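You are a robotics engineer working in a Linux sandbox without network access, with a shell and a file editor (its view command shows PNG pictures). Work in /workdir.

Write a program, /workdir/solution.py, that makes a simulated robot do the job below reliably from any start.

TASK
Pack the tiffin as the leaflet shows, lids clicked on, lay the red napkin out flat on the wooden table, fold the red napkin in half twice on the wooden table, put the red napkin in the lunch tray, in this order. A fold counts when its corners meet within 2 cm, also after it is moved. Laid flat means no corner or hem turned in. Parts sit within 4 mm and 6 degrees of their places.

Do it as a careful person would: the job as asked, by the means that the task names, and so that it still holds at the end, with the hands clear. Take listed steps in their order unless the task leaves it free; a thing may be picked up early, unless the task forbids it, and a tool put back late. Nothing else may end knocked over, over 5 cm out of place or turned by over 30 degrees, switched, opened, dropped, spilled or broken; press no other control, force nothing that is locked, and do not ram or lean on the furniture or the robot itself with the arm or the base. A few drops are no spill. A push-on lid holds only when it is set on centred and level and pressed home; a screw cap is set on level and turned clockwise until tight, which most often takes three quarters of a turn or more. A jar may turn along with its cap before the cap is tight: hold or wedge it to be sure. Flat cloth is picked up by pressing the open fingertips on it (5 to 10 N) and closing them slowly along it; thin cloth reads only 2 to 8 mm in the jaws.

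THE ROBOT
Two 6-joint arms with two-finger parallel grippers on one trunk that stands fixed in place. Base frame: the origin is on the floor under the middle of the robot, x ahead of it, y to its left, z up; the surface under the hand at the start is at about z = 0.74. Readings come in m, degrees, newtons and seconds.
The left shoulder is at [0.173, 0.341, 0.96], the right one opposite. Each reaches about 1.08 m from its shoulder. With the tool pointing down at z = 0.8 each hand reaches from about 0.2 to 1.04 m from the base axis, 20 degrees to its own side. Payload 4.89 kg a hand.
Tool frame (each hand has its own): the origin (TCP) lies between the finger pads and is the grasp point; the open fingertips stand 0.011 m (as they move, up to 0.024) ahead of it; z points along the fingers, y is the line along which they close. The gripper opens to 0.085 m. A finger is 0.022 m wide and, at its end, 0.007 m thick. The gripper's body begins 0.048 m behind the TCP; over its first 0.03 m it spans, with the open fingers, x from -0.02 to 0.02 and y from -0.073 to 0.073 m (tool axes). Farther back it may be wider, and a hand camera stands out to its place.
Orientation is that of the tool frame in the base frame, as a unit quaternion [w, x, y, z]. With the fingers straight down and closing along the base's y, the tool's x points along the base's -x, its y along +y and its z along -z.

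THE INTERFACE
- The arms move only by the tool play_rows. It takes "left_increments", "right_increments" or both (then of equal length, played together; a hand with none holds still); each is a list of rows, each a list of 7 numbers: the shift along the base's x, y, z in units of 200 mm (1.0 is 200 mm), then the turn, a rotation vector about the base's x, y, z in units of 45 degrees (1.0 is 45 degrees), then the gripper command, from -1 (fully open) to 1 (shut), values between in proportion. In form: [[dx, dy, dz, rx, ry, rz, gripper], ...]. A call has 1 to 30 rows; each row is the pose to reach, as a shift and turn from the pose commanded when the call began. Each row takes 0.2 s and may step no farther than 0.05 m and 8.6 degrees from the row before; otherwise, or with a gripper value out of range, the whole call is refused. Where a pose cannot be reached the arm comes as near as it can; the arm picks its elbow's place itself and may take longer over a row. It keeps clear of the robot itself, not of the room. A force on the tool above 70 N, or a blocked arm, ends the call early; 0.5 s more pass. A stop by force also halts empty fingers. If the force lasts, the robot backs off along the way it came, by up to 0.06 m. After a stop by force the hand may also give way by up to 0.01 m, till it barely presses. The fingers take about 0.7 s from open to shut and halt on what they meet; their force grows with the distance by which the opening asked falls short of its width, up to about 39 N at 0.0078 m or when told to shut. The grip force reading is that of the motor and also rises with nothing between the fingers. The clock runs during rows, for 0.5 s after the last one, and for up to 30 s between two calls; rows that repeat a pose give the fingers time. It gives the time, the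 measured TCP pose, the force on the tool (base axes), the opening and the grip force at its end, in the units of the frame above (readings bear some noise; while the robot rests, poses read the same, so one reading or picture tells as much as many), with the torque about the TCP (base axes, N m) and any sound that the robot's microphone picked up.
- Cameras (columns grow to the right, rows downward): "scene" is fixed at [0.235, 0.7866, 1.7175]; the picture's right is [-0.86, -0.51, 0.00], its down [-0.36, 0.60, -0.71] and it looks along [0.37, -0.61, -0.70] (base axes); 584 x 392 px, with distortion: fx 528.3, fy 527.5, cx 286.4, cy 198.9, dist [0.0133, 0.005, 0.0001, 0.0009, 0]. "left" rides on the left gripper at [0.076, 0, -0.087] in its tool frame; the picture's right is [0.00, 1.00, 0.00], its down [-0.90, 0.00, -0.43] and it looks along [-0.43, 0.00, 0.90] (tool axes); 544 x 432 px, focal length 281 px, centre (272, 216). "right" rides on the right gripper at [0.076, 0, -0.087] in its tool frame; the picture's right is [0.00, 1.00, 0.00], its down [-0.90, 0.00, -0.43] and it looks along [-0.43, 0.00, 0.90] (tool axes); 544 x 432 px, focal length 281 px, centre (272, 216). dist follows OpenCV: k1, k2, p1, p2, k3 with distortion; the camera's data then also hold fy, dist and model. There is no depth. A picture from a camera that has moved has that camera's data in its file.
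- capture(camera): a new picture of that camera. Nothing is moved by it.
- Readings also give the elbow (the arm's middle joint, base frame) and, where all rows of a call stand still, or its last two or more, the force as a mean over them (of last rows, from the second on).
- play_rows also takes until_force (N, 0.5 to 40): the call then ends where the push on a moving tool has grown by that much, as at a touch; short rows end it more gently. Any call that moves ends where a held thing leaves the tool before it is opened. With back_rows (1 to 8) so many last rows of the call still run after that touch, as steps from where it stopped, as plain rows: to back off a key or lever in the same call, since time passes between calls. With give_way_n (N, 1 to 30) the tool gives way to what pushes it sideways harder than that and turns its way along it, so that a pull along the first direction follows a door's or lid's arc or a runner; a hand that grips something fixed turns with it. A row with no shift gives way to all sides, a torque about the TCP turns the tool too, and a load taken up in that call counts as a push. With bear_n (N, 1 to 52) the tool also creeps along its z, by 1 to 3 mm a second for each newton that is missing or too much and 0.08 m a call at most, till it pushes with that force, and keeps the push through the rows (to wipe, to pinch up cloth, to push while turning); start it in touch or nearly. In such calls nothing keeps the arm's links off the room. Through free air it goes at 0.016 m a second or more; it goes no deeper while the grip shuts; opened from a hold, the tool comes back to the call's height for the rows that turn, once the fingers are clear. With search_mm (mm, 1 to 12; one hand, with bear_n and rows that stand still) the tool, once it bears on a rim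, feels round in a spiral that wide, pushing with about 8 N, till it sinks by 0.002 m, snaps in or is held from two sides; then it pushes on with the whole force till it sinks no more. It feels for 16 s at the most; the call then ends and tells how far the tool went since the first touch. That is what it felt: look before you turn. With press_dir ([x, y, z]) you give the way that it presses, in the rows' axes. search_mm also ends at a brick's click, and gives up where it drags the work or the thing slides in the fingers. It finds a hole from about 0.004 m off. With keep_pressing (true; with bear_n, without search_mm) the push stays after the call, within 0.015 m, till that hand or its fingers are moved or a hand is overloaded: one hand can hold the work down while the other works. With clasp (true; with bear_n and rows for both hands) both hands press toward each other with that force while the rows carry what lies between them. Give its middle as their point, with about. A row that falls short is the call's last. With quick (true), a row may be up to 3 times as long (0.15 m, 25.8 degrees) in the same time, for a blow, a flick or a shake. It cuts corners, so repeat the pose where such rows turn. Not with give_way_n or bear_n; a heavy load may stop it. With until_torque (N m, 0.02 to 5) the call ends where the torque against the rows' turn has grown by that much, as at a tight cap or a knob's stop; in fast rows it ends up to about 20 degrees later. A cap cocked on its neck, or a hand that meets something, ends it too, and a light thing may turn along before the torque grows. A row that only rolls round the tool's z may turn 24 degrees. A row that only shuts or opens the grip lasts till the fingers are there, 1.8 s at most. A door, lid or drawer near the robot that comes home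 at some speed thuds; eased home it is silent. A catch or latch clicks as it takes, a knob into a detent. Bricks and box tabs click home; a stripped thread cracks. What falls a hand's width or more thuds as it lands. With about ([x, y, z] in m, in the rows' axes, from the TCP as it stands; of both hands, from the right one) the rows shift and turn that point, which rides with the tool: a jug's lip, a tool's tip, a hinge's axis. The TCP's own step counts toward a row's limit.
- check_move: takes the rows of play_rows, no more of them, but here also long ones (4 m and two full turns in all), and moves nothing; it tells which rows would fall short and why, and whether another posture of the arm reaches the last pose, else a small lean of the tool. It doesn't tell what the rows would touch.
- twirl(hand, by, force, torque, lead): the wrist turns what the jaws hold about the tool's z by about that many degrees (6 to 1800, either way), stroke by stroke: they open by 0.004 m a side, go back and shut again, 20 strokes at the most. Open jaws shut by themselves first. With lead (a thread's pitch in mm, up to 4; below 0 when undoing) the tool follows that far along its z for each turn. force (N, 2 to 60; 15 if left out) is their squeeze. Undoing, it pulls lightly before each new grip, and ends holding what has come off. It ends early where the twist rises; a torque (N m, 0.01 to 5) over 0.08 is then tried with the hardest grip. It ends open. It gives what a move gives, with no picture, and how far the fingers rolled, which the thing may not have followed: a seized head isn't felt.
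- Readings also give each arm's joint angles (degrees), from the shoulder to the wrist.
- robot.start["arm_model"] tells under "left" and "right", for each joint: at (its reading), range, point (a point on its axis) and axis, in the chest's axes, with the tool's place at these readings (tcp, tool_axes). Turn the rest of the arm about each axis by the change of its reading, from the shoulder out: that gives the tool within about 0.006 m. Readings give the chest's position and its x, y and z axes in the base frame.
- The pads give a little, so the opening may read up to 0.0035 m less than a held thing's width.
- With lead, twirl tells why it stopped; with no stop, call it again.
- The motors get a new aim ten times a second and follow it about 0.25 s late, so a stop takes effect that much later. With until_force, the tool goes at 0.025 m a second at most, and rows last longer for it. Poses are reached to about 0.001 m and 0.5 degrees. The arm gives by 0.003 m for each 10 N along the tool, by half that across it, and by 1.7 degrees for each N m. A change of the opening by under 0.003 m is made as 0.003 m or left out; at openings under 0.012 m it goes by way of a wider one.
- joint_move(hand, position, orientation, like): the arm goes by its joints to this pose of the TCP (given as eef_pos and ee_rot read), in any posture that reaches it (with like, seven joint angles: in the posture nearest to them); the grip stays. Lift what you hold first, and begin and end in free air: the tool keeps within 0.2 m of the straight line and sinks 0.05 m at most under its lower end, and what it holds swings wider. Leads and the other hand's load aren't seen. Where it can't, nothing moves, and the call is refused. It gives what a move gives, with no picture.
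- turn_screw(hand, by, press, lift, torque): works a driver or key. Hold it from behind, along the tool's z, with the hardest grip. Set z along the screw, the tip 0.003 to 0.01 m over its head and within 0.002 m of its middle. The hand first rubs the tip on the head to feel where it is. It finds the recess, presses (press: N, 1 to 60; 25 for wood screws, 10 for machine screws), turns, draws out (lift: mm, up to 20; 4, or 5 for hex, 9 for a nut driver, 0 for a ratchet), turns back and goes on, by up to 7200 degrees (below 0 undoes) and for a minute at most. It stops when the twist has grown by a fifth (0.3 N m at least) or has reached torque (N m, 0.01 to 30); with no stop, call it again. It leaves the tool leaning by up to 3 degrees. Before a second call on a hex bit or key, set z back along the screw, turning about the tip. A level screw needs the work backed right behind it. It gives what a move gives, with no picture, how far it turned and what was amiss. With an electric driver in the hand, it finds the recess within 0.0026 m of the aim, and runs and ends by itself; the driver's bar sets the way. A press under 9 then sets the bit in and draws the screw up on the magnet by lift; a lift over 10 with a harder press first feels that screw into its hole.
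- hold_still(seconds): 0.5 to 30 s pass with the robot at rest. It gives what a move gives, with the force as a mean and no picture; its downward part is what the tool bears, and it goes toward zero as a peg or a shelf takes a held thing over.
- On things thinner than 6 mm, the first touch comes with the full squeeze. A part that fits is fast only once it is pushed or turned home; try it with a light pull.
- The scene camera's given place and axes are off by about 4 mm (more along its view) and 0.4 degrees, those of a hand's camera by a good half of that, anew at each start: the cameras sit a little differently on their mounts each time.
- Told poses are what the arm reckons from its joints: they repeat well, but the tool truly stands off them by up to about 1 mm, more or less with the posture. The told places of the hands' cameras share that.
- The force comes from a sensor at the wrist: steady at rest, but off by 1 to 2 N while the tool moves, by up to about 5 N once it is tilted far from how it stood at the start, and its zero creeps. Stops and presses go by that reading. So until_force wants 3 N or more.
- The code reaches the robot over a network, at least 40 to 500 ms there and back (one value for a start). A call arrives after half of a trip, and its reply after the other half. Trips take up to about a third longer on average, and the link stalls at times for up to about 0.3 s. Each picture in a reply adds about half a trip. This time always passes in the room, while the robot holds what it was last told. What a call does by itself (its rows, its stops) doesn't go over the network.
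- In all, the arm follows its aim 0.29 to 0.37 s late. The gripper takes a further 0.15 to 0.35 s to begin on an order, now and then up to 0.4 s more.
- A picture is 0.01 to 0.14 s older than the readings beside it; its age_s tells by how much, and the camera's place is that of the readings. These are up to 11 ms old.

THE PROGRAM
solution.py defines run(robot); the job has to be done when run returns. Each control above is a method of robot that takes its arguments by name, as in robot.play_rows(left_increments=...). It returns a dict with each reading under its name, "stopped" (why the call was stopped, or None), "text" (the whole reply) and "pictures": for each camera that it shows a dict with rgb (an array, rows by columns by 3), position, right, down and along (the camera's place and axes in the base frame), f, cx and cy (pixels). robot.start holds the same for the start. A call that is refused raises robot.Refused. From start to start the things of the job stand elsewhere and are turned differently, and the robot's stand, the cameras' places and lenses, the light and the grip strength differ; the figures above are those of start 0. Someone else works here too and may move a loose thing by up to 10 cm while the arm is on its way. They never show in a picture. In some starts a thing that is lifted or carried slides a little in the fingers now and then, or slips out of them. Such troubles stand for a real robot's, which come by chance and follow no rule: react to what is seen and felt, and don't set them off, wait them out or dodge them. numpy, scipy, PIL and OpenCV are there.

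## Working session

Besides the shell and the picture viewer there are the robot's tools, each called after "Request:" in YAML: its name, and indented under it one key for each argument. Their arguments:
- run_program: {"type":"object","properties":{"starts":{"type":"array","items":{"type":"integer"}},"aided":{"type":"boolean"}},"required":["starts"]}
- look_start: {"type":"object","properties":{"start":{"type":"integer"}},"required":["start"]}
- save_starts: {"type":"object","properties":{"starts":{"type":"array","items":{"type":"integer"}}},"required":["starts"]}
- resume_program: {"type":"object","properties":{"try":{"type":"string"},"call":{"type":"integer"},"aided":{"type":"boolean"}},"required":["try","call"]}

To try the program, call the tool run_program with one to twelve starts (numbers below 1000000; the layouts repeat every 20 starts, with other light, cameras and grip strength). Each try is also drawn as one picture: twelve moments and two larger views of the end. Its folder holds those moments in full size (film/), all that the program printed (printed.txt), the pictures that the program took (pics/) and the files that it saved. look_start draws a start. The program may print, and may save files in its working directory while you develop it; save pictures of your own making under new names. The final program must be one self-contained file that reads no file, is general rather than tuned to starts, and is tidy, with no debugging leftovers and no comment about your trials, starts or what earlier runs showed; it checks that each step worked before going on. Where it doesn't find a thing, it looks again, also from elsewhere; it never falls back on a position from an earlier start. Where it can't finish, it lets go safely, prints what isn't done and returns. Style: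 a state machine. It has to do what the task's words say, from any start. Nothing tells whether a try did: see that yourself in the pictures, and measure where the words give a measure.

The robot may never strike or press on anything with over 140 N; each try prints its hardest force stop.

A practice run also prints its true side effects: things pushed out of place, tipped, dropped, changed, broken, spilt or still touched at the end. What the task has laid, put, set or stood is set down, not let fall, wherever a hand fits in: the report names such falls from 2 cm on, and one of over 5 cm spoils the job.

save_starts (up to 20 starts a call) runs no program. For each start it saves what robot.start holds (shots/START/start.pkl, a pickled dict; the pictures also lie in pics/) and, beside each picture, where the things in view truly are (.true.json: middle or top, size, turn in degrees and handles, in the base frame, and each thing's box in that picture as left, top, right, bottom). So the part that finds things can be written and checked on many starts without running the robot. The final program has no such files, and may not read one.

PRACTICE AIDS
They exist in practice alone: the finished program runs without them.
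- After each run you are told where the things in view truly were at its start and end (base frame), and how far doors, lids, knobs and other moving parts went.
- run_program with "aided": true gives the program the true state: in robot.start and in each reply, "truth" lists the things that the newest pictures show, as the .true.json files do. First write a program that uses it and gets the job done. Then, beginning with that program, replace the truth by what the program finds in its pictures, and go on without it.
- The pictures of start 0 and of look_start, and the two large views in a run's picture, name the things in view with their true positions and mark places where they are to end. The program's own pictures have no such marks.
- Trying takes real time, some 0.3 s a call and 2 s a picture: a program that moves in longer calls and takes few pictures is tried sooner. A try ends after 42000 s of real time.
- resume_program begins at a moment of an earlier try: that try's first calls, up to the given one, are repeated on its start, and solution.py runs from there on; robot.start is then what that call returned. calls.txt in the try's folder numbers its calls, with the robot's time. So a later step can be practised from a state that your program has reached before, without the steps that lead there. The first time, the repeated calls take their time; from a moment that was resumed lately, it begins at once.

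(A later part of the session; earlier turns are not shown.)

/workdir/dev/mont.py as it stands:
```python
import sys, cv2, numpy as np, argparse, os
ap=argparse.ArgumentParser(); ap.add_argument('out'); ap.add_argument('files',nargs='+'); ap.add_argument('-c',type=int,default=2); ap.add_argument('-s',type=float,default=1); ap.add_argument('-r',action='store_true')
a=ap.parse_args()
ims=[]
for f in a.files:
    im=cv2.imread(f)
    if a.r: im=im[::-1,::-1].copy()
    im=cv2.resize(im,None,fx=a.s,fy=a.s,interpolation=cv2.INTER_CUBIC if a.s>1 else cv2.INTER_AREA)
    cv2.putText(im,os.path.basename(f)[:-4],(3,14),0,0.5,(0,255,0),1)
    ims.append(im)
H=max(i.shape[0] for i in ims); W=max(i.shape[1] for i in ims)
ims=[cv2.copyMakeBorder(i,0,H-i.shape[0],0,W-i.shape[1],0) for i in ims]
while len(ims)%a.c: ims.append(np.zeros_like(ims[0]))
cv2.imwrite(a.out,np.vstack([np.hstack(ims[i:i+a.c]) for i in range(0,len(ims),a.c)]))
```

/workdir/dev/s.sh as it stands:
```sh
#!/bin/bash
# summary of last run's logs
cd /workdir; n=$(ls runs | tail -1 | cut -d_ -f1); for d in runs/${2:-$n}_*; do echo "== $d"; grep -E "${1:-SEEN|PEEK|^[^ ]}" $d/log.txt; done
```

```bash
cd /workdir && dev/s.sh "SEEN|PEEK up2|^ K|^[^ ]" | grep -vE "open 0.(4|6.) " | sed 's/ pic.*//; s/SEEN.*share/S/; s/dents.*|//; /DIAG/s/TRUE.*top/top/'; python3 dev/mont.py v/a.png $(for d in runs/046_*; do ls $d/sheet_*.png | tail -n 1; done) -c 6 -s 0.55
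```

```text
== runs/046_start0
 K {'open1': 0.014, 'rise1': 0, 'gap2': 0.055, 'f2': 8}
 S 0.991 skew 12 sides [349. 348. 343. 353.]  top 7 open 0.98 DIAG 15
 S 1.002 skew -2 sides [350. 350. 347. 353.]  top 8 open 1.0 DIAG 3
 S 0.512 skew 4 sides [175. 358. 175. 353.]  TRUE 379,-88,1 371,-88,2 13,-75,3 21,-87,1 top 14 open 0.51 PAIRS 8 15
 PEEK up2 209,-20,1 195,-86,38 171,-68,25 199,-4,1 top 207 open 0.09 SPREAD 90 gaps 0.0019 0.0093
 S 0.266 skew 33 sides [200. 161. 174. 198.]  top 45 open 0.26 DIAG -28
== runs/046_start1
 K {'open1': 0.03, 'rise1': 0, 'gap2': 0.068, 'f2': 8}
 S 0.994 skew 8 sides [349. 350. 344. 350.]  top 6 open 0.98 DIAG 11
 S 0.994 skew 5 sides [350. 351. 344. 348.]  top 5 open 0.99 DIAG 9
 S 0.504 skew -14 sides [174. 355. 174. 352.]  TRUE 376,-82,1 376,-73,1 18,-82,2 21,-79,1 top 12 open 0.5 PAIRS 9 4
 PEEK up2 202,-88,43 204,-83,43 182,-84,43 195,-78,40 top 217 open 0.05 SPREAD 22 gaps 0.0032 0.0032
 S 0.259 skew -2 sides [184. 174. 177. 179.]  TRUE 215,-90,1 216,-81,5 208,-83,1 214,-77,2 top 18 open 0.27 SPREAD 13
== runs/046_start11
 K {'open1': 0.014, 'rise1': 0.006, 'gap2': 0.062, 'f2': 11}
 S 0.982 skew 11 sides [343. 348. 345. 352.]  top 9 open 0.98 DIAG 12
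 S 0.996 skew 4 sides [346. 349. 347. 353.]  top 7 open 0.99 DIAG 5
 S 0.515 skew -12 sides [178. 369. 174. 354.]  TRUE 386,-70,1 370,-88,1 13,-85,1 30,-92,1 top 17 open 0.51 PAIRS 24 18
 PEEK up2 233,-21,1 199,-80,38 184,-64,20 169,-2,1 top 212 open 0.08 SPREAD 91 gaps 0.0032 0.0103
 S 0.305 skew 42 sides [232. 184. 173. 207.]  TRUE 255,-18,1 208,-92,1 231,-63,1 218,6,0 top 29 open 0.3 SPREAD 99
== runs/046_start14
 K {'open1': 0.014, 'rise1': 0.006, 'gap2': 0.055, 'f2': 15}
 S 0.988 skew 7 sides [347. 350. 343. 350.]  top 7 open 0.97 DIAG 12
 S 1.002 skew 1 sides [349. 353. 346. 351.]  top 8 open 0.98 DIAG 7
 S 0.510 skew -4 sides [176. 360. 174. 355.]  TRUE 378,-98,1 371,-104,1 12,-88,2 22,-94,1 top 14 open 0.51 PAIRS 9 12
 PEEK up2 256,-53,1 177,-107,37 173,-74,21 188,-6,1 top 199 open 0.1 DIAG -20 gaps 0.0029 0.0104
 S 0.297 skew 26 sides [212. 169. 175. 198.]  top 35 open 0.29 DIAG -94
== runs/046_start2
 K {'open1': 0.014, 'rise1': 0.006, 'gap2': 0.055, 'f2': 15}
 S 0.988 skew 11 sides [349. 347. 342. 353.]  top 7 open 0.98 DIAG 15
 S 1.004 skew 1 sides [349. 352. 347. 352.]  top 8 open 0.99 DIAG 6
 S 0.512 skew -7 sides [178. 358. 174. 356.]  TRUE 378,-96,1 371,-103,1 13,-92,1 22,-93,1 top 14 open 0.51 PAIRS 10 9
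 PEEK up2 246,-25,1 204,-96,36 174,-90,20 194,-22,1 top 202 open 0.09 SPREAD 99 gaps 0.0032 0.0104
 S 0.284 skew 35 sides [190. 188. 173. 209.]  top 33 open 0.28 DIAG -18
== runs/046_start3
 K {'open1': 0.014, 'rise1': 0, 'gap2': 0.062, 'f2': 11}
 S 0.978 skew 11 sides [348. 344. 343. 349.]  top 9 open 0.98 DIAG 15
 S 0.982 skew 7 sides [347. 346. 347. 346.]  top 6 open 0.98 DIAG 8
 S 0.502 skew -4 sides [174. 355. 175. 351.]  TRUE 383,-83,1 378,-85,1 23,-103,1 28,-96,1 top 13 open 0.5 PAIRS 5 9
 PEEK up2 216,-70,11 212,-93,42 187,-100,44 204,-86,39 top 215 open 0.06 SPREAD 53 gaps 0.0031 0.0027
 S 0.270 skew -20 sides [180. 206. 173. 178.]  TRUE 246,-74,1 213,-94,2 205,-98,1 211,-87,2 top 26 open 0.27 SPREAD 48
== runs/046_start4
 K {'open1': 0.03, 'rise1': 0, 'gap2': 0.055, 'f2': 8}
 S 0.992 skew 8 sides [348. 350. 343. 350.]  top 8 open 0.98 DIAG 11
 S 0.996 skew 5 sides [349. 350. 346. 350.]  top 9 open 1.0 DIAG 6
 S 0.515 skew 0 sides [174. 364. 177. 356.]  TRUE 374,-87,1 363,-88,1 6,-64,2 21,-82,1 top 17 open 0.51 PAIRS 11 23
 PEEK up2 248,-13,1 198,-86,43 165,-58,23 162,-9,1 top 207 open 0.1 SPREAD 98 gaps 0.0024 0.0099
 S 0.306 skew 23 sides [207. 248. 176. 193.]  TRUE 272,-7,1 197,-73,3 218,-69,1 222,-6,1 top 31 open 0.3 SPREAD 100
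== runs/046_start5
 K {'open1': 0.014, 'rise1': 0.006, 'gap2': 0.068, 'f2': 8}
 S 0.992 skew 11 sides [347. 348. 345. 352.]  top 6 open 0.99 DIAG 12
 S 1.002 skew 1 sides [349. 350. 349. 351.]  top 7 open 1.0 DIAG 4
 S 0.513 skew -2 sides [177. 359. 176. 352.]  TRUE 376,-98,1 369,-104,1 10,-88,1 20,-95,1 top 14 open 0.51 PAIRS 9 12
 PEEK up2 202,-67,10 202,-94,38 172,-97,41 189,-93,38 top 215 open 0.06 SPREAD 53 gaps 0.004 0.0029
 S 0.271 skew -12 sides [180. 204. 178. 174.]  TRUE 244,-71,1 218,-94,3 209,-96,1 215,-92,2 top 16 open 0.27 SPREAD 43
== runs/046_start6
 K {'open1': 0.014, 'rise1': 0, 'gap2': 0.055, 'f2': 15}
 S 0.992 skew 5 sides [350. 348. 344. 351.]  top 7 open 0.97 DIAG 14
 S 0.986 skew 5 sides [348. 348. 343. 349.]  top 7 open 0.97 DIAG 14
 S 0.508 skew -7 sides [175. 357. 176. 352.]  TRUE 379,-90,1 375,-92,1 18,-102,2 26,-93,1 top 11 open 0.5 PAIRS 4 12
 PEEK up2 234,-10,1 206,-102,34 182,-90,19 161,-29,1 top 204 open 0.09 DIAG 5 gaps 0.0025 0.0109
 S 0.279 skew 30 sides [216. 172. 168. 191.]  TRUE 247,-37,3 221,-108,1 224,-85,1 186,-14,0 top 42 open 0.28 PAIRS 76 81
== runs/046_start7
 K {'open1': 0.03, 'rise1': 0, 'gap2': 0.062, 'f2': 11}
 S 0.991 skew 10 sides [345. 351. 347. 350.]  top 14 open 0.97 DIAG 7
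 S 1.003 skew 1 sides [348. 352. 349. 351.]  top 12 open 0.98 DIAG 1
 S 0.509 skew -8 sides [174. 356. 175. 356.]  TRUE 373,-87,1 372,-87,1 14,-78,2 19,-76,1 top 8 open 0.51 PAIRS 1 5
 PEEK up2 205,-47,12 205,-73,36 185,-78,36 201,-70,37 top 215 open 0.06 SPREAD 44 gaps 0.0027 0.0033
 S 0.272 skew -13 sides [183. 205. 176. 176.]  TRUE 243,-55,1 219,-77,4 209,-81,1 211,-75,3 top 26 open 0.27 SPREAD 43
== runs/046_start8
 K {'open1': 0.014, 'rise1': 0.006, 'gap2': 0.055, 'f2': 8}
 S 0.992 skew 10 sides [347. 348. 344. 353.]  top 7 open 0.97 DIAG 8
 S 1.000 skew 2 sides [347. 352. 349. 351.]  top 8 open 0.99 DIAG 1
 S 0.503 skew -4 sides [172. 360. 177. 354.]  TRUE 381,-85,3 375,-94,2 16,-85,2 28,-92,1 top 18 open 0.51 PAIRS 11 14
 PEEK up2 231,-2,4 205,-93,37 175,-71,24 144,55,1 top 206 open 0.12 DIAG -73 gaps 0.002 0.0088
 S 0.306 skew 77 sides [256. 166. 165. 210.]  top 37 open 0.31 DIAG -49
== runs/046_start9
 K {'open1': 0.014, 'rise1': 0, 'gap2': 0.068, 'f2': 8}
 S 0.972 skew 9 sides [347. 349. 343. 339.]  top 5 open 0.98 DIAG 8
square_up the fingertips find nothing to bear on
```

```bash
cd /workdir && ls . src dev && wc -l src/* dev/* && cat src/g_cloth.py src/h_napkin.py
```

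```text
.:
__pycache__
dev
pics
runs
shots
solution.py
src
start0
v

dev:
base.py
build.sh
crop.py
data.py
e1.py
e2.py
e3.py
e4.py
e5.py
h_carryover.py
hook.py
keys.txt
kin.py
lab.py
last.sh
mont.py
mounts.pkl
pk.py
s.sh
sol.py
t.py
t1.py
t2.py
t3.py
t4.py
t5.py
t6.py
x.py

src:
a_head.py
b_view.py
c_rims.py
d_rig.py
e_tiffin.py
f_sheet.py
g_cloth.py
h_napkin.py
z_run.py
    74 src/a_head.py
   120 src/b_view.py
   235 src/c_rims.py
   103 src/d_rig.py
   383 src/e_tiffin.py
   146 src/f_sheet.py
    79 src/g_cloth.py
   168 src/h_napkin.py
    74 src/z_run.py
   110 dev/base.py
     5 dev/build.sh
    12 dev/crop.py
    17 dev/data.py
    26 dev/e1.py
    20 dev/e2.py
    32 dev/e3.py
    28 dev/e4.py
    13 dev/e5.py
   164 dev/h_carryover.py
    53 dev/hook.py
     1 dev/keys.txt
    36 dev/kin.py
    98 dev/lab.py
     2 dev/last.sh
    14 dev/mont.py
     1 dev/mounts.pkl
    16 dev/pk.py
     3 dev/s.sh
  1051 dev/sol.py
    15 dev/t.py
    11 dev/t1.py
    27 dev/t2.py
    31 dev/t3.py
    13 dev/t4.py
    10 dev/t5.py
    19 dev/t6.py
    14 dev/x.py
  3224 total
# ---------------------------------------------------------------- handling cloth

CLEAR = 0.91    # the TCP's height for moves across the table
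AJAR = 0.014    # an opening at which the fingers press on cloth without catching it


def tips_at(point, yaw, gap, lean=0.0, roll=0.0, height=0.0):
    """The pose with the fingertips round a point, at a height over the table.

    The wrist leans to the camera's side, and rolls toward the finger on the tool's +y side.
    """
    rot = turn(toward(yaw), -roll) * turn(toward(yaw - 90), lean) * down(yaw)
    lowest = TABLE + 0.001 + 0.011 * np.sin(np.radians(abs(lean)))
    return Pose(at(point, lowest + height) - rot.apply([0, 0, tip_length(gap)]), rot, gap)


def shifted(poses, shift):
    return {hand: pose.shifted(shift) for hand, pose in poses.items()}


class ClothHands:
    """Presses, drags, pinches and releases cloth with one hand or both."""

    def __init__(self, rig):
        self.rig = rig

    def hover(self, poses, sheet):
        """Goes to just above the poses and makes sure that the napkin still lies as it was seen."""
        self.rig.travel(shifted(poses, 0.03 * UP), CLEAR)
        hand = min(poses)
        if not still_there(sheet, self.rig.look(hand), poses[hand].pos):
            raise Trouble('the napkin is no longer where it was')

    def bear_on(self, poses, force):
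        """Lowers the fingertips until they are felt to bear on the cloth."""
        rig = self.rig
        rig.move(shifted(poses, 0.006 * UP), step=0.01)
        idle = {hand: rig.force(hand)[2] for hand in poses}
        for _ in range(4):
            rig.press(poses, force, rows=6)
            if all(rig.force(hand)[2] > 0.65 * force + 0.35 * idle[hand] for hand in poses):
                return
        raise Trouble('the fingertips find nothing to bear on')

    def slide(self, shifts, force, angle=0.0):
        """Slides and turns the cloth under the fingertips."""
        aims = self.rig.aims
        self.rig.play({hand: Pose(aims[hand].pos + at(shift, 0), turn(UP, angle) * aims[hand].rot, aims[hand].gap)
                       for hand, shift in shifts.items()},
                      step=0.008, rows=1 + int(abs(angle) / 4), bear_n=force, press_dir=[0, 0, -1])

    def pinch(self, inward, force):
        """Closes the fingers along the cloth. Each hand goes its inward way meanwhile, so that one finger stays put."""
        rig = self.rig
        rows = int(max(rig.aims[hand].gap for hand in inward) / 0.005)
        for gap, rows in ((AJAR, rows), (0.0, 1)):
            goals = {hand: rig.aims[hand].shifted(way * (rig.aims[hand].gap - max(gap, 0.005)) / 2).opened(gap)
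                     for hand, way in inward.items()}
            rig.play(goals, rows=rows, hold=2, bear_n=force, press_dir=[0, 0, -1])

    def unpinch(self, inward, force, gap):
        """Opens the fingers along the cloth, which draws the pinched pleat flat."""
        rig = self.rig
        for gap, rows in ((AJAR, 1), (gap, 7)):
            goals = {hand: rig.aims[hand].shifted(way * (rig.aims[hand].gap - gap) / 2).opened(gap) for hand, way in inward.items()}
            rig.play(goals, rows=rows, hold=2, bear_n=force, press_dir=[0, 0, -1])
        rig.play({hand: rig.aims[hand].shifted(0.06 * UP) for hand in inward}, step=0.015)

    def carry(self, poses, step=0.015):
        """Moves the hands that hold the cloth, and makes sure that they still do."""
        self.rig.move(poses, step, within=0.012)
        if not all(0.0008 < self.rig.gap(hand) < AJAR for hand in poses):
            raise Trouble('the napkin is not in the fingers')

    def release(self, hands, gap, away=0.06 * UP):
        self.rig.grip(hands, gap)
        self.rig.play({hand: self.rig.aims[hand].shifted(away) for hand in hands}, step=0.015)


# ---------------------------------------------------------------- laying out, folding and moving the napkin

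OUTWARD = {LEFT: 1, RIGHT: -1}
TRAY_LOOKOUTS = [(0.58, -0.38), (0.72, -0.42), (0.45, -0.55), (0.45, -0.2), (0.7, -0.15), (0.62, -0.7)]
NAPKIN_LOOKOUTS = [(0.0, 0.0), (0.0, -0.2), (0.0, 0.2), (0.12, 0.0), (-0.15, 0.0)]


class Napkin:
    """Works on the napkin in the free lane between the tray and the tiffin's board."""

    def __init__(self, rig, tiffin):
        self.rig, self.tiffin, self.hands = rig, tiffin, ClothHands(rig)
        self.tray = None    # its corners
        self.edge = None    # x of the table's near edge
        self.lane = None    # y of the lane's middle
        self.sheet = None   # the napkin as it was last seen

    # -- looking

    def spot(self, ahead, left=0.0):
        """A point of the table, from where the lane's middle meets the near edge."""
        return np.array([self.edge + ahead, self.lane + left, CLOTH_TOP])

    def lookout(self, hand, point, lean=0.0):
        """A pose high over a point, or as near to it as the arm reaches."""
        reach = point[:2] - ARM_BASES[hand]
        wrist = at(ARM_BASES[hand] + unit(reach) * min(length(reach), 0.79), 1.25)
        rot = turn(LEFTWARD, -lean) * down()
        return Pose(wrist + rot.apply(0.24 * UP), rot, OPEN)

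    def look_over(self, hand, point, lean=0.0):
        self.rig.travel({hand: self.lookout(hand, np.asarray(point), lean)}, CLEAR, within=0.1)
        return self.rig.look(hand)

    def locate_tray(self):
        last = [] if self.tray is None else [self.tray.mean(0)]
        for point in last + TRAY_LOOKOUTS:
            for _ in range(3):
                corners = find_tray(self.look_over(RIGHT, point))
                if corners is None or depth_inside(corners, corners.mean(0)) < 0.03:
                    break
                seen_from, point = point, corners.mean(0)
                if length(point[:2] - seen_from[:2]) < 0.025 and depth_inside(corners, point) > 0.1:
                    self.tray = corners
                    return
        raise Trouble('the lunch tray is not to be seen')

    def survey(self):
        """Finds the tray, the lane and the table's edge."""
        self.locate_tray()
        self.lane = (self.tray[:, 1].max() + self.tiffin.board[:, 1].min()) / 2 - 0.012
        for back in (0.08, 0.16, 0.0):
            self.edge = find_edge(self.look_over(LEFT, [self.tray[:, 0].mean() - back, self.lane], -10), self.lane)
            print('  tray', self.tray * 1000, 'lane', self.lane, 'edge', self.edge)  #DBG
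            if self.edge:
                return
        raise Trouble('the edge of the table is not to be seen')

    def look(self):
        """Sees how the napkin lies, with the right hand out of the way."""
        for shift in NAPKIN_LOOKOUTS:
            point = self.spot(0.19 + shift[0], shift[1])
            self.rig.travel({LEFT: self.lookout(LEFT, point, -10), RIGHT: self.lookout(RIGHT, self.spot(0.1, -0.4 + shift[1]))},
                            CLEAR, within=0.1)
            self.sheet = find_sheet([self.rig.look(LEFT), self.look_over(LEFT, point, 10)], point)
            if self.sheet and np.abs(self.sheet.outline - point).max() < 0.29:
                seen(self)  #DBG
                return self.sheet
        raise Trouble('the napkin is not to be seen')

    # -- laying it out

    def far_corners(self):
        return {hand: self.sheet.tip(0.6 * AHEAD + side * LEFTWARD) for hand, side in OUTWARD.items()}

    def spread(self):
        """Drags the two far corners apart."""
        corners = self.far_corners()
        poses = {hand: tips_at(corners[hand] - 0.002 * AHEAD - 0.021 * side * LEFTWARD, 0, 0.0, 15, 14 * side)
                 for hand, side in OUTWARD.items()}
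        self.hands.hover(poses, self.sheet)
        self.hands.bear_on(poses, 6)
        self.hands.slide({hand: self.spot(0.38, 0.17 * side) - corners[hand] for hand, side in OUTWARD.items()}, 6)
        self.hands.release(poses, AJAR)

    def shake_out(self):
        """Lets the napkin hang by its far corners in front of the table, and draws it back on over the edge."""
        def holding(ahead, height, lean=12):
            return {hand: tips_at(self.spot(ahead, 0.131 * side), 0, 0.0, lean, height=height) for hand, side in OUTWARD.items()}

        poses, inward = {}, {}
        for hand, corner in self.far_corners().items():
            yaw = np.clip(self.sheet.pointing(corner) - 45 * OUTWARD[hand], -30, 30)
            inward[hand] = toward(yaw - 90 * OUTWARD[hand])
            poses[hand] = tips_at(corner + 0.025 * inward[hand] - 0.01 * toward(yaw), yaw, 0.034, 12)
        self.hands.hover(poses, self.sheet)
        self.hands.bear_on(poses, 6)
        peek(self, 'press', poses)  #DBG
        self.hands.pinch(inward, 6)
        peek(self, 'pinch', poses)  #DBG
        self.hands.carry(holding(0.34, 0.04))
        for way in ((0.1, 0.38), (-0.04, 0.38, 5), (-0.04, 0.08, 5), (0.22, 0.08), (0.35, 0.03)):
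            self.hands.carry(holding(*way), 0.023)
        self.hands.bear_on(holding(0.365, 0.0), 5)
        peek(self, 'down', poses)  #DBG
        self.hands.unpinch({hand: -side * LEFTWARD for hand, side in OUTWARD.items()}, 5, 0.042)
        peek(self, 'released', poses)  #DBG

    def square_up(self):
        """Draws the ends of the shorter diagonal apart."""
        far_left, far_right, near_right, near_left = self.sheet.corners
        ends = min({LEFT: far_left, RIGHT: near_right}, {LEFT: near_left, RIGHT: far_right}, key=lambda ends: length(ends[LEFT] - ends[RIGHT]))
        way = unit(ends[LEFT] - ends[RIGHT])
        poses = {hand: tips_at(ends[hand] - 0.035 * side * way + 0.01 * AHEAD, 0, AJAR, 10) for hand, side in OUTWARD.items()}
        self.hands.hover(poses, self.sheet)
        self.hands.bear_on(poses, 5)
        self.hands.slide({hand: side * way * (0.002 + 0.45 * abs(self.sheet.skew)) for hand, side in OUTWARD.items()}, 5)
        peek(self, 'pulled', [])  #DBG
        self.hands.release(poses, AJAR)

    # -- folding it

    def fold_once(self):
        """Lifts the napkin by its middle line, so that the halves hang together, and lays them down sideways."""
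        far_left, far_right, near_right, near_left = self.sheet.corners
        near, far = (near_left + near_right) / 2, (far_left + far_right) / 2
        along, yaw = unit(far - near), heading(far - near)
        poses = {LEFT: tips_at(near + 0.018 * along, yaw, 0.04, 10), RIGHT: tips_at(far - 0.01 * along, yaw, 0.04, 15)}
        span = length(far - near) - 0.028

        def holding(aside, height):
            return {LEFT: tips_at(self.spot(0.04, aside), 0, 0.0, 10, 0, height),
                    RIGHT: tips_at(self.spot(0.04 + span, aside), 0, 0.0, 15, 0, height)}

        self.hands.hover(poses, self.sheet)
        self.hands.bear_on(poses, 6)
        self.hands.pinch(dict.fromkeys(poses, 0 * UP), 6)
        self.hands.carry(holding(0.0, 0.19))
        peek(self, 'up1', [])  #DBG
        for way in ((-0.16, 0.18), (-0.08, 0.135), (0.06, 0.008)):
            self.hands.carry(holding(*way))
        peek(self, 'down1', poses)  #DBG
        self.hands.release(poses, K['open1'], (0.028 + K['open1'] / 2) * LEFTWARD + K['rise1'] * UP)

    def fold_twice(self):
        """Lifts the halved napkin by its middle line, and lays it down."""
        far_left, far_right, near_right, near_left = self.sheet.corners
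        ends = {LEFT: (far_left + near_left) / 2, RIGHT: (far_right + near_right) / 2}
        across = unit(ends[LEFT] - ends[RIGHT])
        poses = {hand: tips_at(ends[hand] - side * K['in2'] * across, heading(-side * across), K['gap2'], K['lean2']) for hand, side in OUTWARD.items()}
        half, left = length(ends[LEFT] - ends[RIGHT]) / 2 - K['in2'], self.sheet.centre[1] - self.lane

        def holding(ahead, height, roll=0):
            return {hand: tips_at(self.spot(ahead, left + side * half), -90 * side, 0.0, K['lean2'], -side * roll, height) for hand, side in OUTWARD.items()}

        self.hands.hover(poses, self.sheet)
        self.hands.bear_on(poses, K['f2'])
        self.hands.pinch(dict.fromkeys(poses, 0 * UP), K['f2'])
        peek(self, 'pinch2', poses)  #DBG
        self.hands.carry(holding(self.sheet.centre[0] - self.edge, 0.19))
        peek(self, 'up2', [])  #DBG
        for way in ((0.29, 0.17, 25), (0.21, 0.125, 30), (0.07, 0.016, 40)):
            self.hands.carry(holding(*way))
        peek(self, 'down2', poses)  #DBG
        self.hands.release(poses, 0.02, -0.05 * AHEAD + 0.01 * UP)
        self.rig.move({hand: pose.opened(AJAR) for hand, pose in holding(0.04, 0.08).items()}, within=0.03)
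```

```bash
cd /workdir && cat src/a_head.py src/d_rig.py src/f_sheet.py src/z_run.py
```

```text
"""Packs the tiffin, lays the napkin out flat, folds it twice and puts it in the tray.

Lengths are in metres and in the base frame, angles in degrees, forces in newtons.
"""
import collections
import enum
import itertools
from dataclasses import dataclass
from typing import Callable

import cv2
import numpy as np
from scipy import ndimage
from scipy.optimize import least_squares
from scipy.spatial.transform import Rotation

LEFT, RIGHT = 'left', 'right'
TABLE = 0.740
BOARD = TABLE + 0.008
OPEN = 0.085
UP = np.array([0.0, 0.0, 1.0])
ARM_BASES = {LEFT: np.array([0.06, 0.42]), RIGHT: np.array([0.06, -0.42])}


class Trouble(Exception):
    """A step did not work out."""


# ---------------------------------------------------------------- geometry

def at(point, z):
    return np.array([point[0], point[1], z], float)


def length(vector):
    return float(np.linalg.norm(vector))


def unit(vector):
    return np.asarray(vector, float) / max(length(vector), 1e-9)


def heading(vector):
    return float(np.degrees(np.arctan2(vector[1], vector[0])))


def toward(angle):
    return np.array([np.cos(np.radians(angle)), np.sin(np.radians(angle)), 0.0])


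def turn(axis, angle):
    return Rotation.from_rotvec(unit(axis) * angle, degrees=True)


def swing(start, end):
    """The shortest turn that takes one unit vector to another."""
    return turn(np.cross(start, end), np.degrees(np.arccos(np.clip(start @ end, -1, 1))))


def down(yaw=0.0):
    """Fingers straight down; at yaw 0 they close along y and the camera is on the robot's side."""
    return turn(UP, yaw) * turn([0, 1, 0], 180)


def tip_length(gap):
    """How far the fingertips stand ahead of the TCP at this opening."""
    return float(np.interp(gap, [0, 0.02, 0.04, 0.06, 0.073, OPEN], [0.024, 0.024, 0.0228, 0.0193, 0.0158, 0.011]))


def stretch(hand, point):
    """How far a point lies beyond the easy reach of a hand that points straight down."""
    return max(0.0, length(point[:2] - ARM_BASES[hand]) - 0.84)


# ---------------------------------------------------------------- moving the arms

@dataclass
class Pose:
    pos: np.ndarray
    rot: Rotation
    gap: float

    def shifted(self, shift):
        return Pose(self.pos + shift, self.rot, self.gap)

    def at_height(self, z):
        return Pose(at(self.pos, z), self.rot, self.gap)

    def opened(self, gap):
        return Pose(self.pos, self.rot, gap)


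class Rig:
    """Moves the hands to absolute poses, and keeps the latest readings and sounds."""

    def __init__(self, robot):
        self.robot, self.readings = robot, robot.start
        self.cameras = {LEFT: Camera(), RIGHT: Camera()}
        self.aims = {hand: Pose(self.pos(hand), self.rot(hand), min(self.gap(hand), OPEN)) for hand in self.cameras}
        self.sounds = ''

    def pos(self, hand):
        return np.array(self.readings[hand + '_eef_pos'], float)

    def rot(self, hand):
        return Rotation.from_quat(np.roll(self.readings[hand + '_ee_rot'], -1))

    def gap(self, hand):
        return float(self.readings[hand + '_finger_gap'])

    def force(self, hand):
        return np.array(self.readings[hand + '_contact_force'], float)

    def here(self, hand):
        return Pose(self.pos(hand), self.rot(hand), self.aims[hand].gap)

    def look(self, hand):
        reply = self.robot.capture(camera=hand)
        keep(self, hand, reply)  #DBG
        return self.cameras[hand].view(reply['pictures'][hand], self.pos(hand), self.rot(hand), self.gap(hand))

    def _row(self, hand, goal, share):
        aim = self.aims[hand]
        shift, twist = (goal.pos - aim.pos) / 0.2, (goal.rot * aim.rot.inv()).as_rotvec(degrees=True) / 45
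        grip = 1 - 2 * (aim.gap + share * (goal.gap - aim.gap)) / OPEN
        return [float(value) for value in (*shift * share, *twist * share, np.clip(grip, -1, 1))]

    def play(self, goals, step=0.045, rows=1, hold=0, **options):
        """Moves the hands together on straight lines. Gives the reason if the robot stopped early."""
        while True:
            count = rows
            for hand, goal in goals.items():
                angle = np.degrees((goal.rot * self.aims[hand].rot.inv()).magnitude())
                count = max(count, int(np.ceil(max(length(goal.pos - self.aims[hand].pos) / step, angle / 8.4))))
            now = min(count, 30 - hold)
            shares = [row / count for row in range(1, now + 1)] + [now / count] * hold
            self.readings = self.robot.play_rows(**options, **{
                hand + '_increments': [self._row(hand, goal, share) for share in shares] for hand, goal in goals.items()})
            self.sounds += str(self.readings.get('heard', ''))
            for hand, goal in goals.items():
                on_goal = length(self.pos(hand) - goal.pos) < 0.0015 and (self.rot(hand) * goal.rot.inv()).magnitude() < 0.015
                as_told = on_goal and not self.readings['stopped'] and 'bear_n' not in options
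                self.aims[hand] = goal if as_told else self.here(hand).opened(goal.gap)
            played(self, goals, options)  #DBG
            if self.readings['stopped'] or now == count:
                return self.readings['stopped']

    def move(self, goals, step=0.045, within=0.004):
        """Moves through free air and makes sure that the hands arrive."""
        for _ in range(3):
            stopped = self.play(goals, step)
            if stopped and 'left the tool' not in stopped:
                raise Trouble('a hand met something on its way')
            if not stopped and all(length(self.pos(hand) - goal.pos) < within for hand, goal in goals.items()):
                return
        raise Trouble('a hand cannot get to where it should')

    def travel(self, goals, clear, step=0.045, within=0.004):
        """Goes up to a clear height, across, and down again."""
        low = {hand: self.aims[hand].at_height(clear) for hand in goals if self.pos(hand)[2] < clear - 0.01}
        if low:
            self.move(low, min(step, 0.03), within=max(within, 0.03))
        if any(goal.pos[2] < clear - 0.01 for goal in goals.values()):
            self.move({hand: goal.at_height(max(goal.pos[2], clear)) for hand, goal in goals.items()}, step, 0.05)
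        self.move(goals, step, within)

    def feel(self, goals, force=4.0, step=0.004):
        """Moves slowly until the goal or a touch. Says whether it touched."""
        return bool(self.play(goals, step, until_force=force))

    def grip(self, hands, gap, rows=1, **options):
        self.play({hand: self.aims[hand].opened(gap) for hand in hands}, rows=rows, hold=1, **options)

    def press(self, hands, force, rows=5, **options):
        self.play({hand: self.aims[hand] for hand in hands}, rows=rows, bear_n=force, press_dir=[0, 0, -1], **options)


# ---------------------------------------------------------------- finding the napkin, the tray and the table's edge

SIDE = 0.35
CLOTH_TOP = TABLE + 0.003
TRAY_RIM = TABLE + 0.018
PLAN_STEP = 0.0012
AHEAD, LEFTWARD = toward(0), toward(90)


@dataclass
class Sheet:
    """The napkin as it is seen from above."""
    grid: np.ndarray
    colours: np.ndarray     # at the points of that grid
    outline: np.ndarray
    corners: np.ndarray     # of the four straight sides that fit the outline: far left, far right, near right, near left

    @property
    def centre(self):
        return self.corners.mean(0)

    @property
    def share(self):
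        """Its area as a share of the whole napkin's."""
        return cv2.contourArea(np.float32(self.outline[:, :2])) / SIDE ** 2

    @property
    def sides(self):
        """The lengths of its far, right, near and left side."""
        return np.linalg.norm(np.roll(self.corners, -1, 0) - self.corners, axis=-1)

    @property
    def skew(self):
        """By how much the diagonal from the far left is longer than the other."""
        return length(self.corners[0] - self.corners[2]) - length(self.corners[1] - self.corners[3])

    @property
    def dents(self):
        """By how much the outline falls short of each corner."""
        return np.array([max(0.0, -depth_inside(self.outline, corner)) for corner in self.corners])

    def tip(self, way):
        """The point of the outline that lies farthest one way."""
        return self.outline[np.argmax(self.outline @ way)]

    def pointing(self, tip):
        """The heading in which a tip of the outline points."""
        distances = np.linalg.norm(self.outline - tip, axis=-1)
        return heading(tip - self.outline[(distances > 0.01) & (distances < 0.045)].mean(0))


def mosaic(views, grid):
    """The colours at a grid's points, each from the view that looks down on it most steeply."""
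    colours = np.array([view.colours(grid, raw=True) for view in views])
    slants = np.array([np.linalg.norm(grid - view.origin, axis=-1) / (view.origin[2] - TABLE) for view in views])
    best = np.where(np.isnan(colours[..., 0]), np.inf, slants).argmin(0)
    return np.take_along_axis(colours, best[None, ..., None], 0)[0]


def red_checks(colours):
    r, g, b = np.moveaxis(colours, -1, 0)
    return ndimage.binary_opening((r - g > 0.33 * r) & (np.abs(g - b) < 0.4 * (r - g)) & (r > 50), np.ones((3, 3)))


def largest_patch(mask):
    labels, count = ndimage.label(mask)
    return labels == np.bincount(labels[mask]).argmax() if count else mask


def cloth_mask(colours):
    """Where a plan shows the napkin: its red checks, grown out to the border with the table."""
    r, g, b = np.moveaxis(colours, -1, 0)
    red = red_checks(colours)
    red &= largest_patch(ndimage.distance_transform_edt(~red) * PLAN_STEP < 0.025)
    if red.sum() * PLAN_STEP ** 2 < 0.002:
        return None
    away = ndimage.distance_transform_edt(~red) * PLAN_STEP
    core = ndimage.distance_transform_edt(away < 0.02) * PLAN_STEP > 0.022
    kinds = np.select([core, (away > 0.04) | np.isnan(r)], [cv2.GC_FGD, cv2.GC_BGD], cv2.GC_PR_BGD).astype(np.uint8)
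    tints = np.nan_to_num(np.stack([50 + 3 * (g - b), 100 + 0.4 * (r - g), 0.2 * g], -1)).clip(0, 255).astype(np.uint8)
    cv2.grabCut(tints, kinds, None, None, None, 4, cv2.GC_INIT_WITH_MASK)
    return largest_patch(ndimage.binary_opening(np.isin(kinds, (cv2.GC_FGD, cv2.GC_PR_FGD)), np.ones((3, 3))))


def fit_corners(outline):
    """The corners of four straight sides that fit an outline, clockwise from the far left."""
    corners = cv2.boxPoints(cv2.minAreaRect(np.float32(outline))).astype(float)
    corners = corners[np.argsort([(90 - heading(corner - corners.mean(0))) % 360 for corner in corners])]
    for reach in (0.05, 0.012):
        normals, offsets = [], []
        for start, end in zip(corners, np.roll(corners, -1, 0)):
            way = unit(end - start)
            along, across = (outline - (start + end) / 2) @ way, (outline - start) @ [-way[1], way[0]]
            near = outline[(np.abs(along) < 0.42 * length(end - start)) & (np.abs(across) < reach)]
            line = cv2.fitLine(np.float32(np.vstack([near, start, end]) * 1000), cv2.DIST_L1, 0, 0.01, 0.001).ravel()
            normals.append([-line[1], line[0]])
            offsets.append(normals[-1] @ line[2:] / 1000)
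        corners = np.array([np.linalg.lstsq([normals[side - 1], normals[side]], [offsets[side - 1], offsets[side]],
                                            rcond=None)[0] for side in range(4)], float)
    return corners


def find_sheet(views, around):
    """The napkin, if the views show it within 0.3 m of a point; else None."""
    grid = plan_grid(at(around, CLOTH_TOP), 0.3, PLAN_STEP)
    colours = mosaic(views, grid)
    mask = cloth_mask(colours)
    if mask is None:
        return None
    columns, rows = cv2.findContours(mask.astype(np.uint8), cv2.RETR_EXTERNAL, cv2.CHAIN_APPROX_NONE)[0][0][:, 0].T
    outline = grid[rows, columns]
    return Sheet(grid, colours, outline, np.array([at(corner, CLOTH_TOP) for corner in fit_corners(outline[:, :2])]))


def still_there(sheet, view, point):
    """Whether a close picture shows the napkin round a point as it was seen before."""
    slack, half = round(0.009 / PLAN_STEP), round(0.06 / PLAN_STEP)
    row, column = np.clip(np.round((point - sheet.grid[0, 0])[:2] / PLAN_STEP).astype(int),
                          half + slack, len(sheet.grid) - half - slack)
    now = orange(view.colours(sheet.grid[row - half:row + half, column - half:column + half], raw=True))
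    half += slack
    before = orange(sheet.colours[row - half:row + half, column - half:column + half])
    likeness = cv2.matchTemplate(np.nan_to_num(before), np.nan_to_num(now), cv2.TM_CCOEFF_NORMED,
                                 mask=np.float32(np.isfinite(now)))
    print('  likeness', round(float(np.nan_to_num(likeness).max()), 2), (np.array(np.unravel_index(np.nan_to_num(likeness).argmax(), likeness.shape)) - slack) * 1.2)  #DBG
    return np.nan_to_num(likeness).max() > 0.3


def find_tray(view):
    """The corners of as much of the tray as a view shows; None if it shows none."""
    grid = plan_grid(at(view.tcp, TRAY_RIM), 0.45, 0.002)
    r, g, b = np.moveaxis(view.colours(grid), -1, 0)
    corners = patch_corners(grid, (g > 1.35 * r) & (b > 1.35 * r) & (b < 1.5 * g) & (g > 30))
    return None if corners is None else np.array([at(corner, TRAY_RIM) for corner in corners])


def find_edge(view, y):
    """How far ahead the wooden top begins, as a view from above it shows; None if it does not."""
    xs, ys = np.arange(0.1, 0.9, 0.001), y + np.arange(-0.16, 0.16, 0.004)
    r, g, b = np.moveaxis(view.colours(np.stack(np.meshgrid(xs, ys, TABLE, indexing='ij'), -1)[:, :, 0], raw=True), -1, 0)
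    warmth = (g - b) / (g + 10)
    rise = np.percentile(np.nan_to_num(warmth[8:] - warmth[:-8]), 35, axis=1)
    rise = ndimage.gaussian_filter1d(rise, 2)
    return float(xs[4 + rise.argmax()]) if rise.max() > 0.05 else None


# ---------------------------------------------------------------- the state machine

class State(enum.Enum):
    SURVEY = 'find the parts'
    CALIBRATE = 'check the camera'
    STAND_TIN = 'stand the bottom tin level'
    PUT_PART = 'pack the tiffin'
    CLICK_LID = 'click the lids on'
    DONE = 'done'


class Job:
    """One method for each state; it does that step, checks it and names the next state."""
    PACKING_ORDER = (TUB, TUB_LID, RING, CUTLET_TIN, LID)

    def __init__(self, robot):
        self.rig = Rig(robot)
        self.tiffin = Tiffin(self.rig)
        self.failures = collections.Counter()

    def part(self):
        return self.PACKING_ORDER[len(self.tiffin.packed)]

    def part_done(self):
        self.tiffin.packed.append(self.part())
        return State.DONE if LID in self.tiffin.packed else State.PUT_PART

    def survey(self):
        self.rig.move({RIGHT: Pose(np.array([0.5, -0.35, 1.05]), down(), OPEN)})
        self.tiffin.survey()
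        return State.CALIBRATE

    def calibrate(self):
        self.tiffin.calibrate()
        return State.STAND_TIN

    def stand_tin(self):
        return State.PUT_PART if self.tiffin.stand_tin() else State.STAND_TIN

    def put_part(self):
        if not self.tiffin.put(self.part(), self.failures[self.part()]):
            return State.PUT_PART
        return State.CLICK_LID if self.part() in (TUB_LID, LID) else self.part_done()

    def click_lid(self):
        if self.tiffin.click(self.part()):
            return self.part_done()
        self.tiffin.place(self.part(), self.failures[self.part()])
        return State.PUT_PART

    def let_go(self):
        if self.tiffin.held:
            self.tiffin.set_down()
        self.rig.play({LEFT: self.rig.here(LEFT).shifted(0.05 * UP)}, step=0.01)


def run(robot):
    job, state, visits = Job(robot), State.SURVEY, collections.Counter()
    while state is not State.DONE:
        step = state, len(job.tiffin.packed)
        visits[step] += 1
        if visits[step] > 12:
            return print('Not done:', state.value)
        print(' STATE', state.name, len(job.tiffin.packed), job.rig.readings['time_s'])  #DBG
        try:
            state = getattr(job, state.name.lower())()
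        except (Trouble, robot.Refused) as trouble:
            print(f'{state.value}: {trouble}')
            job.let_go()
            job.failures[job.part()] += 1
            if state in (State.PUT_PART, State.CLICK_LID): state = State.STAND_TIN
    print('DONE', job.rig.readings['time_s'])
```

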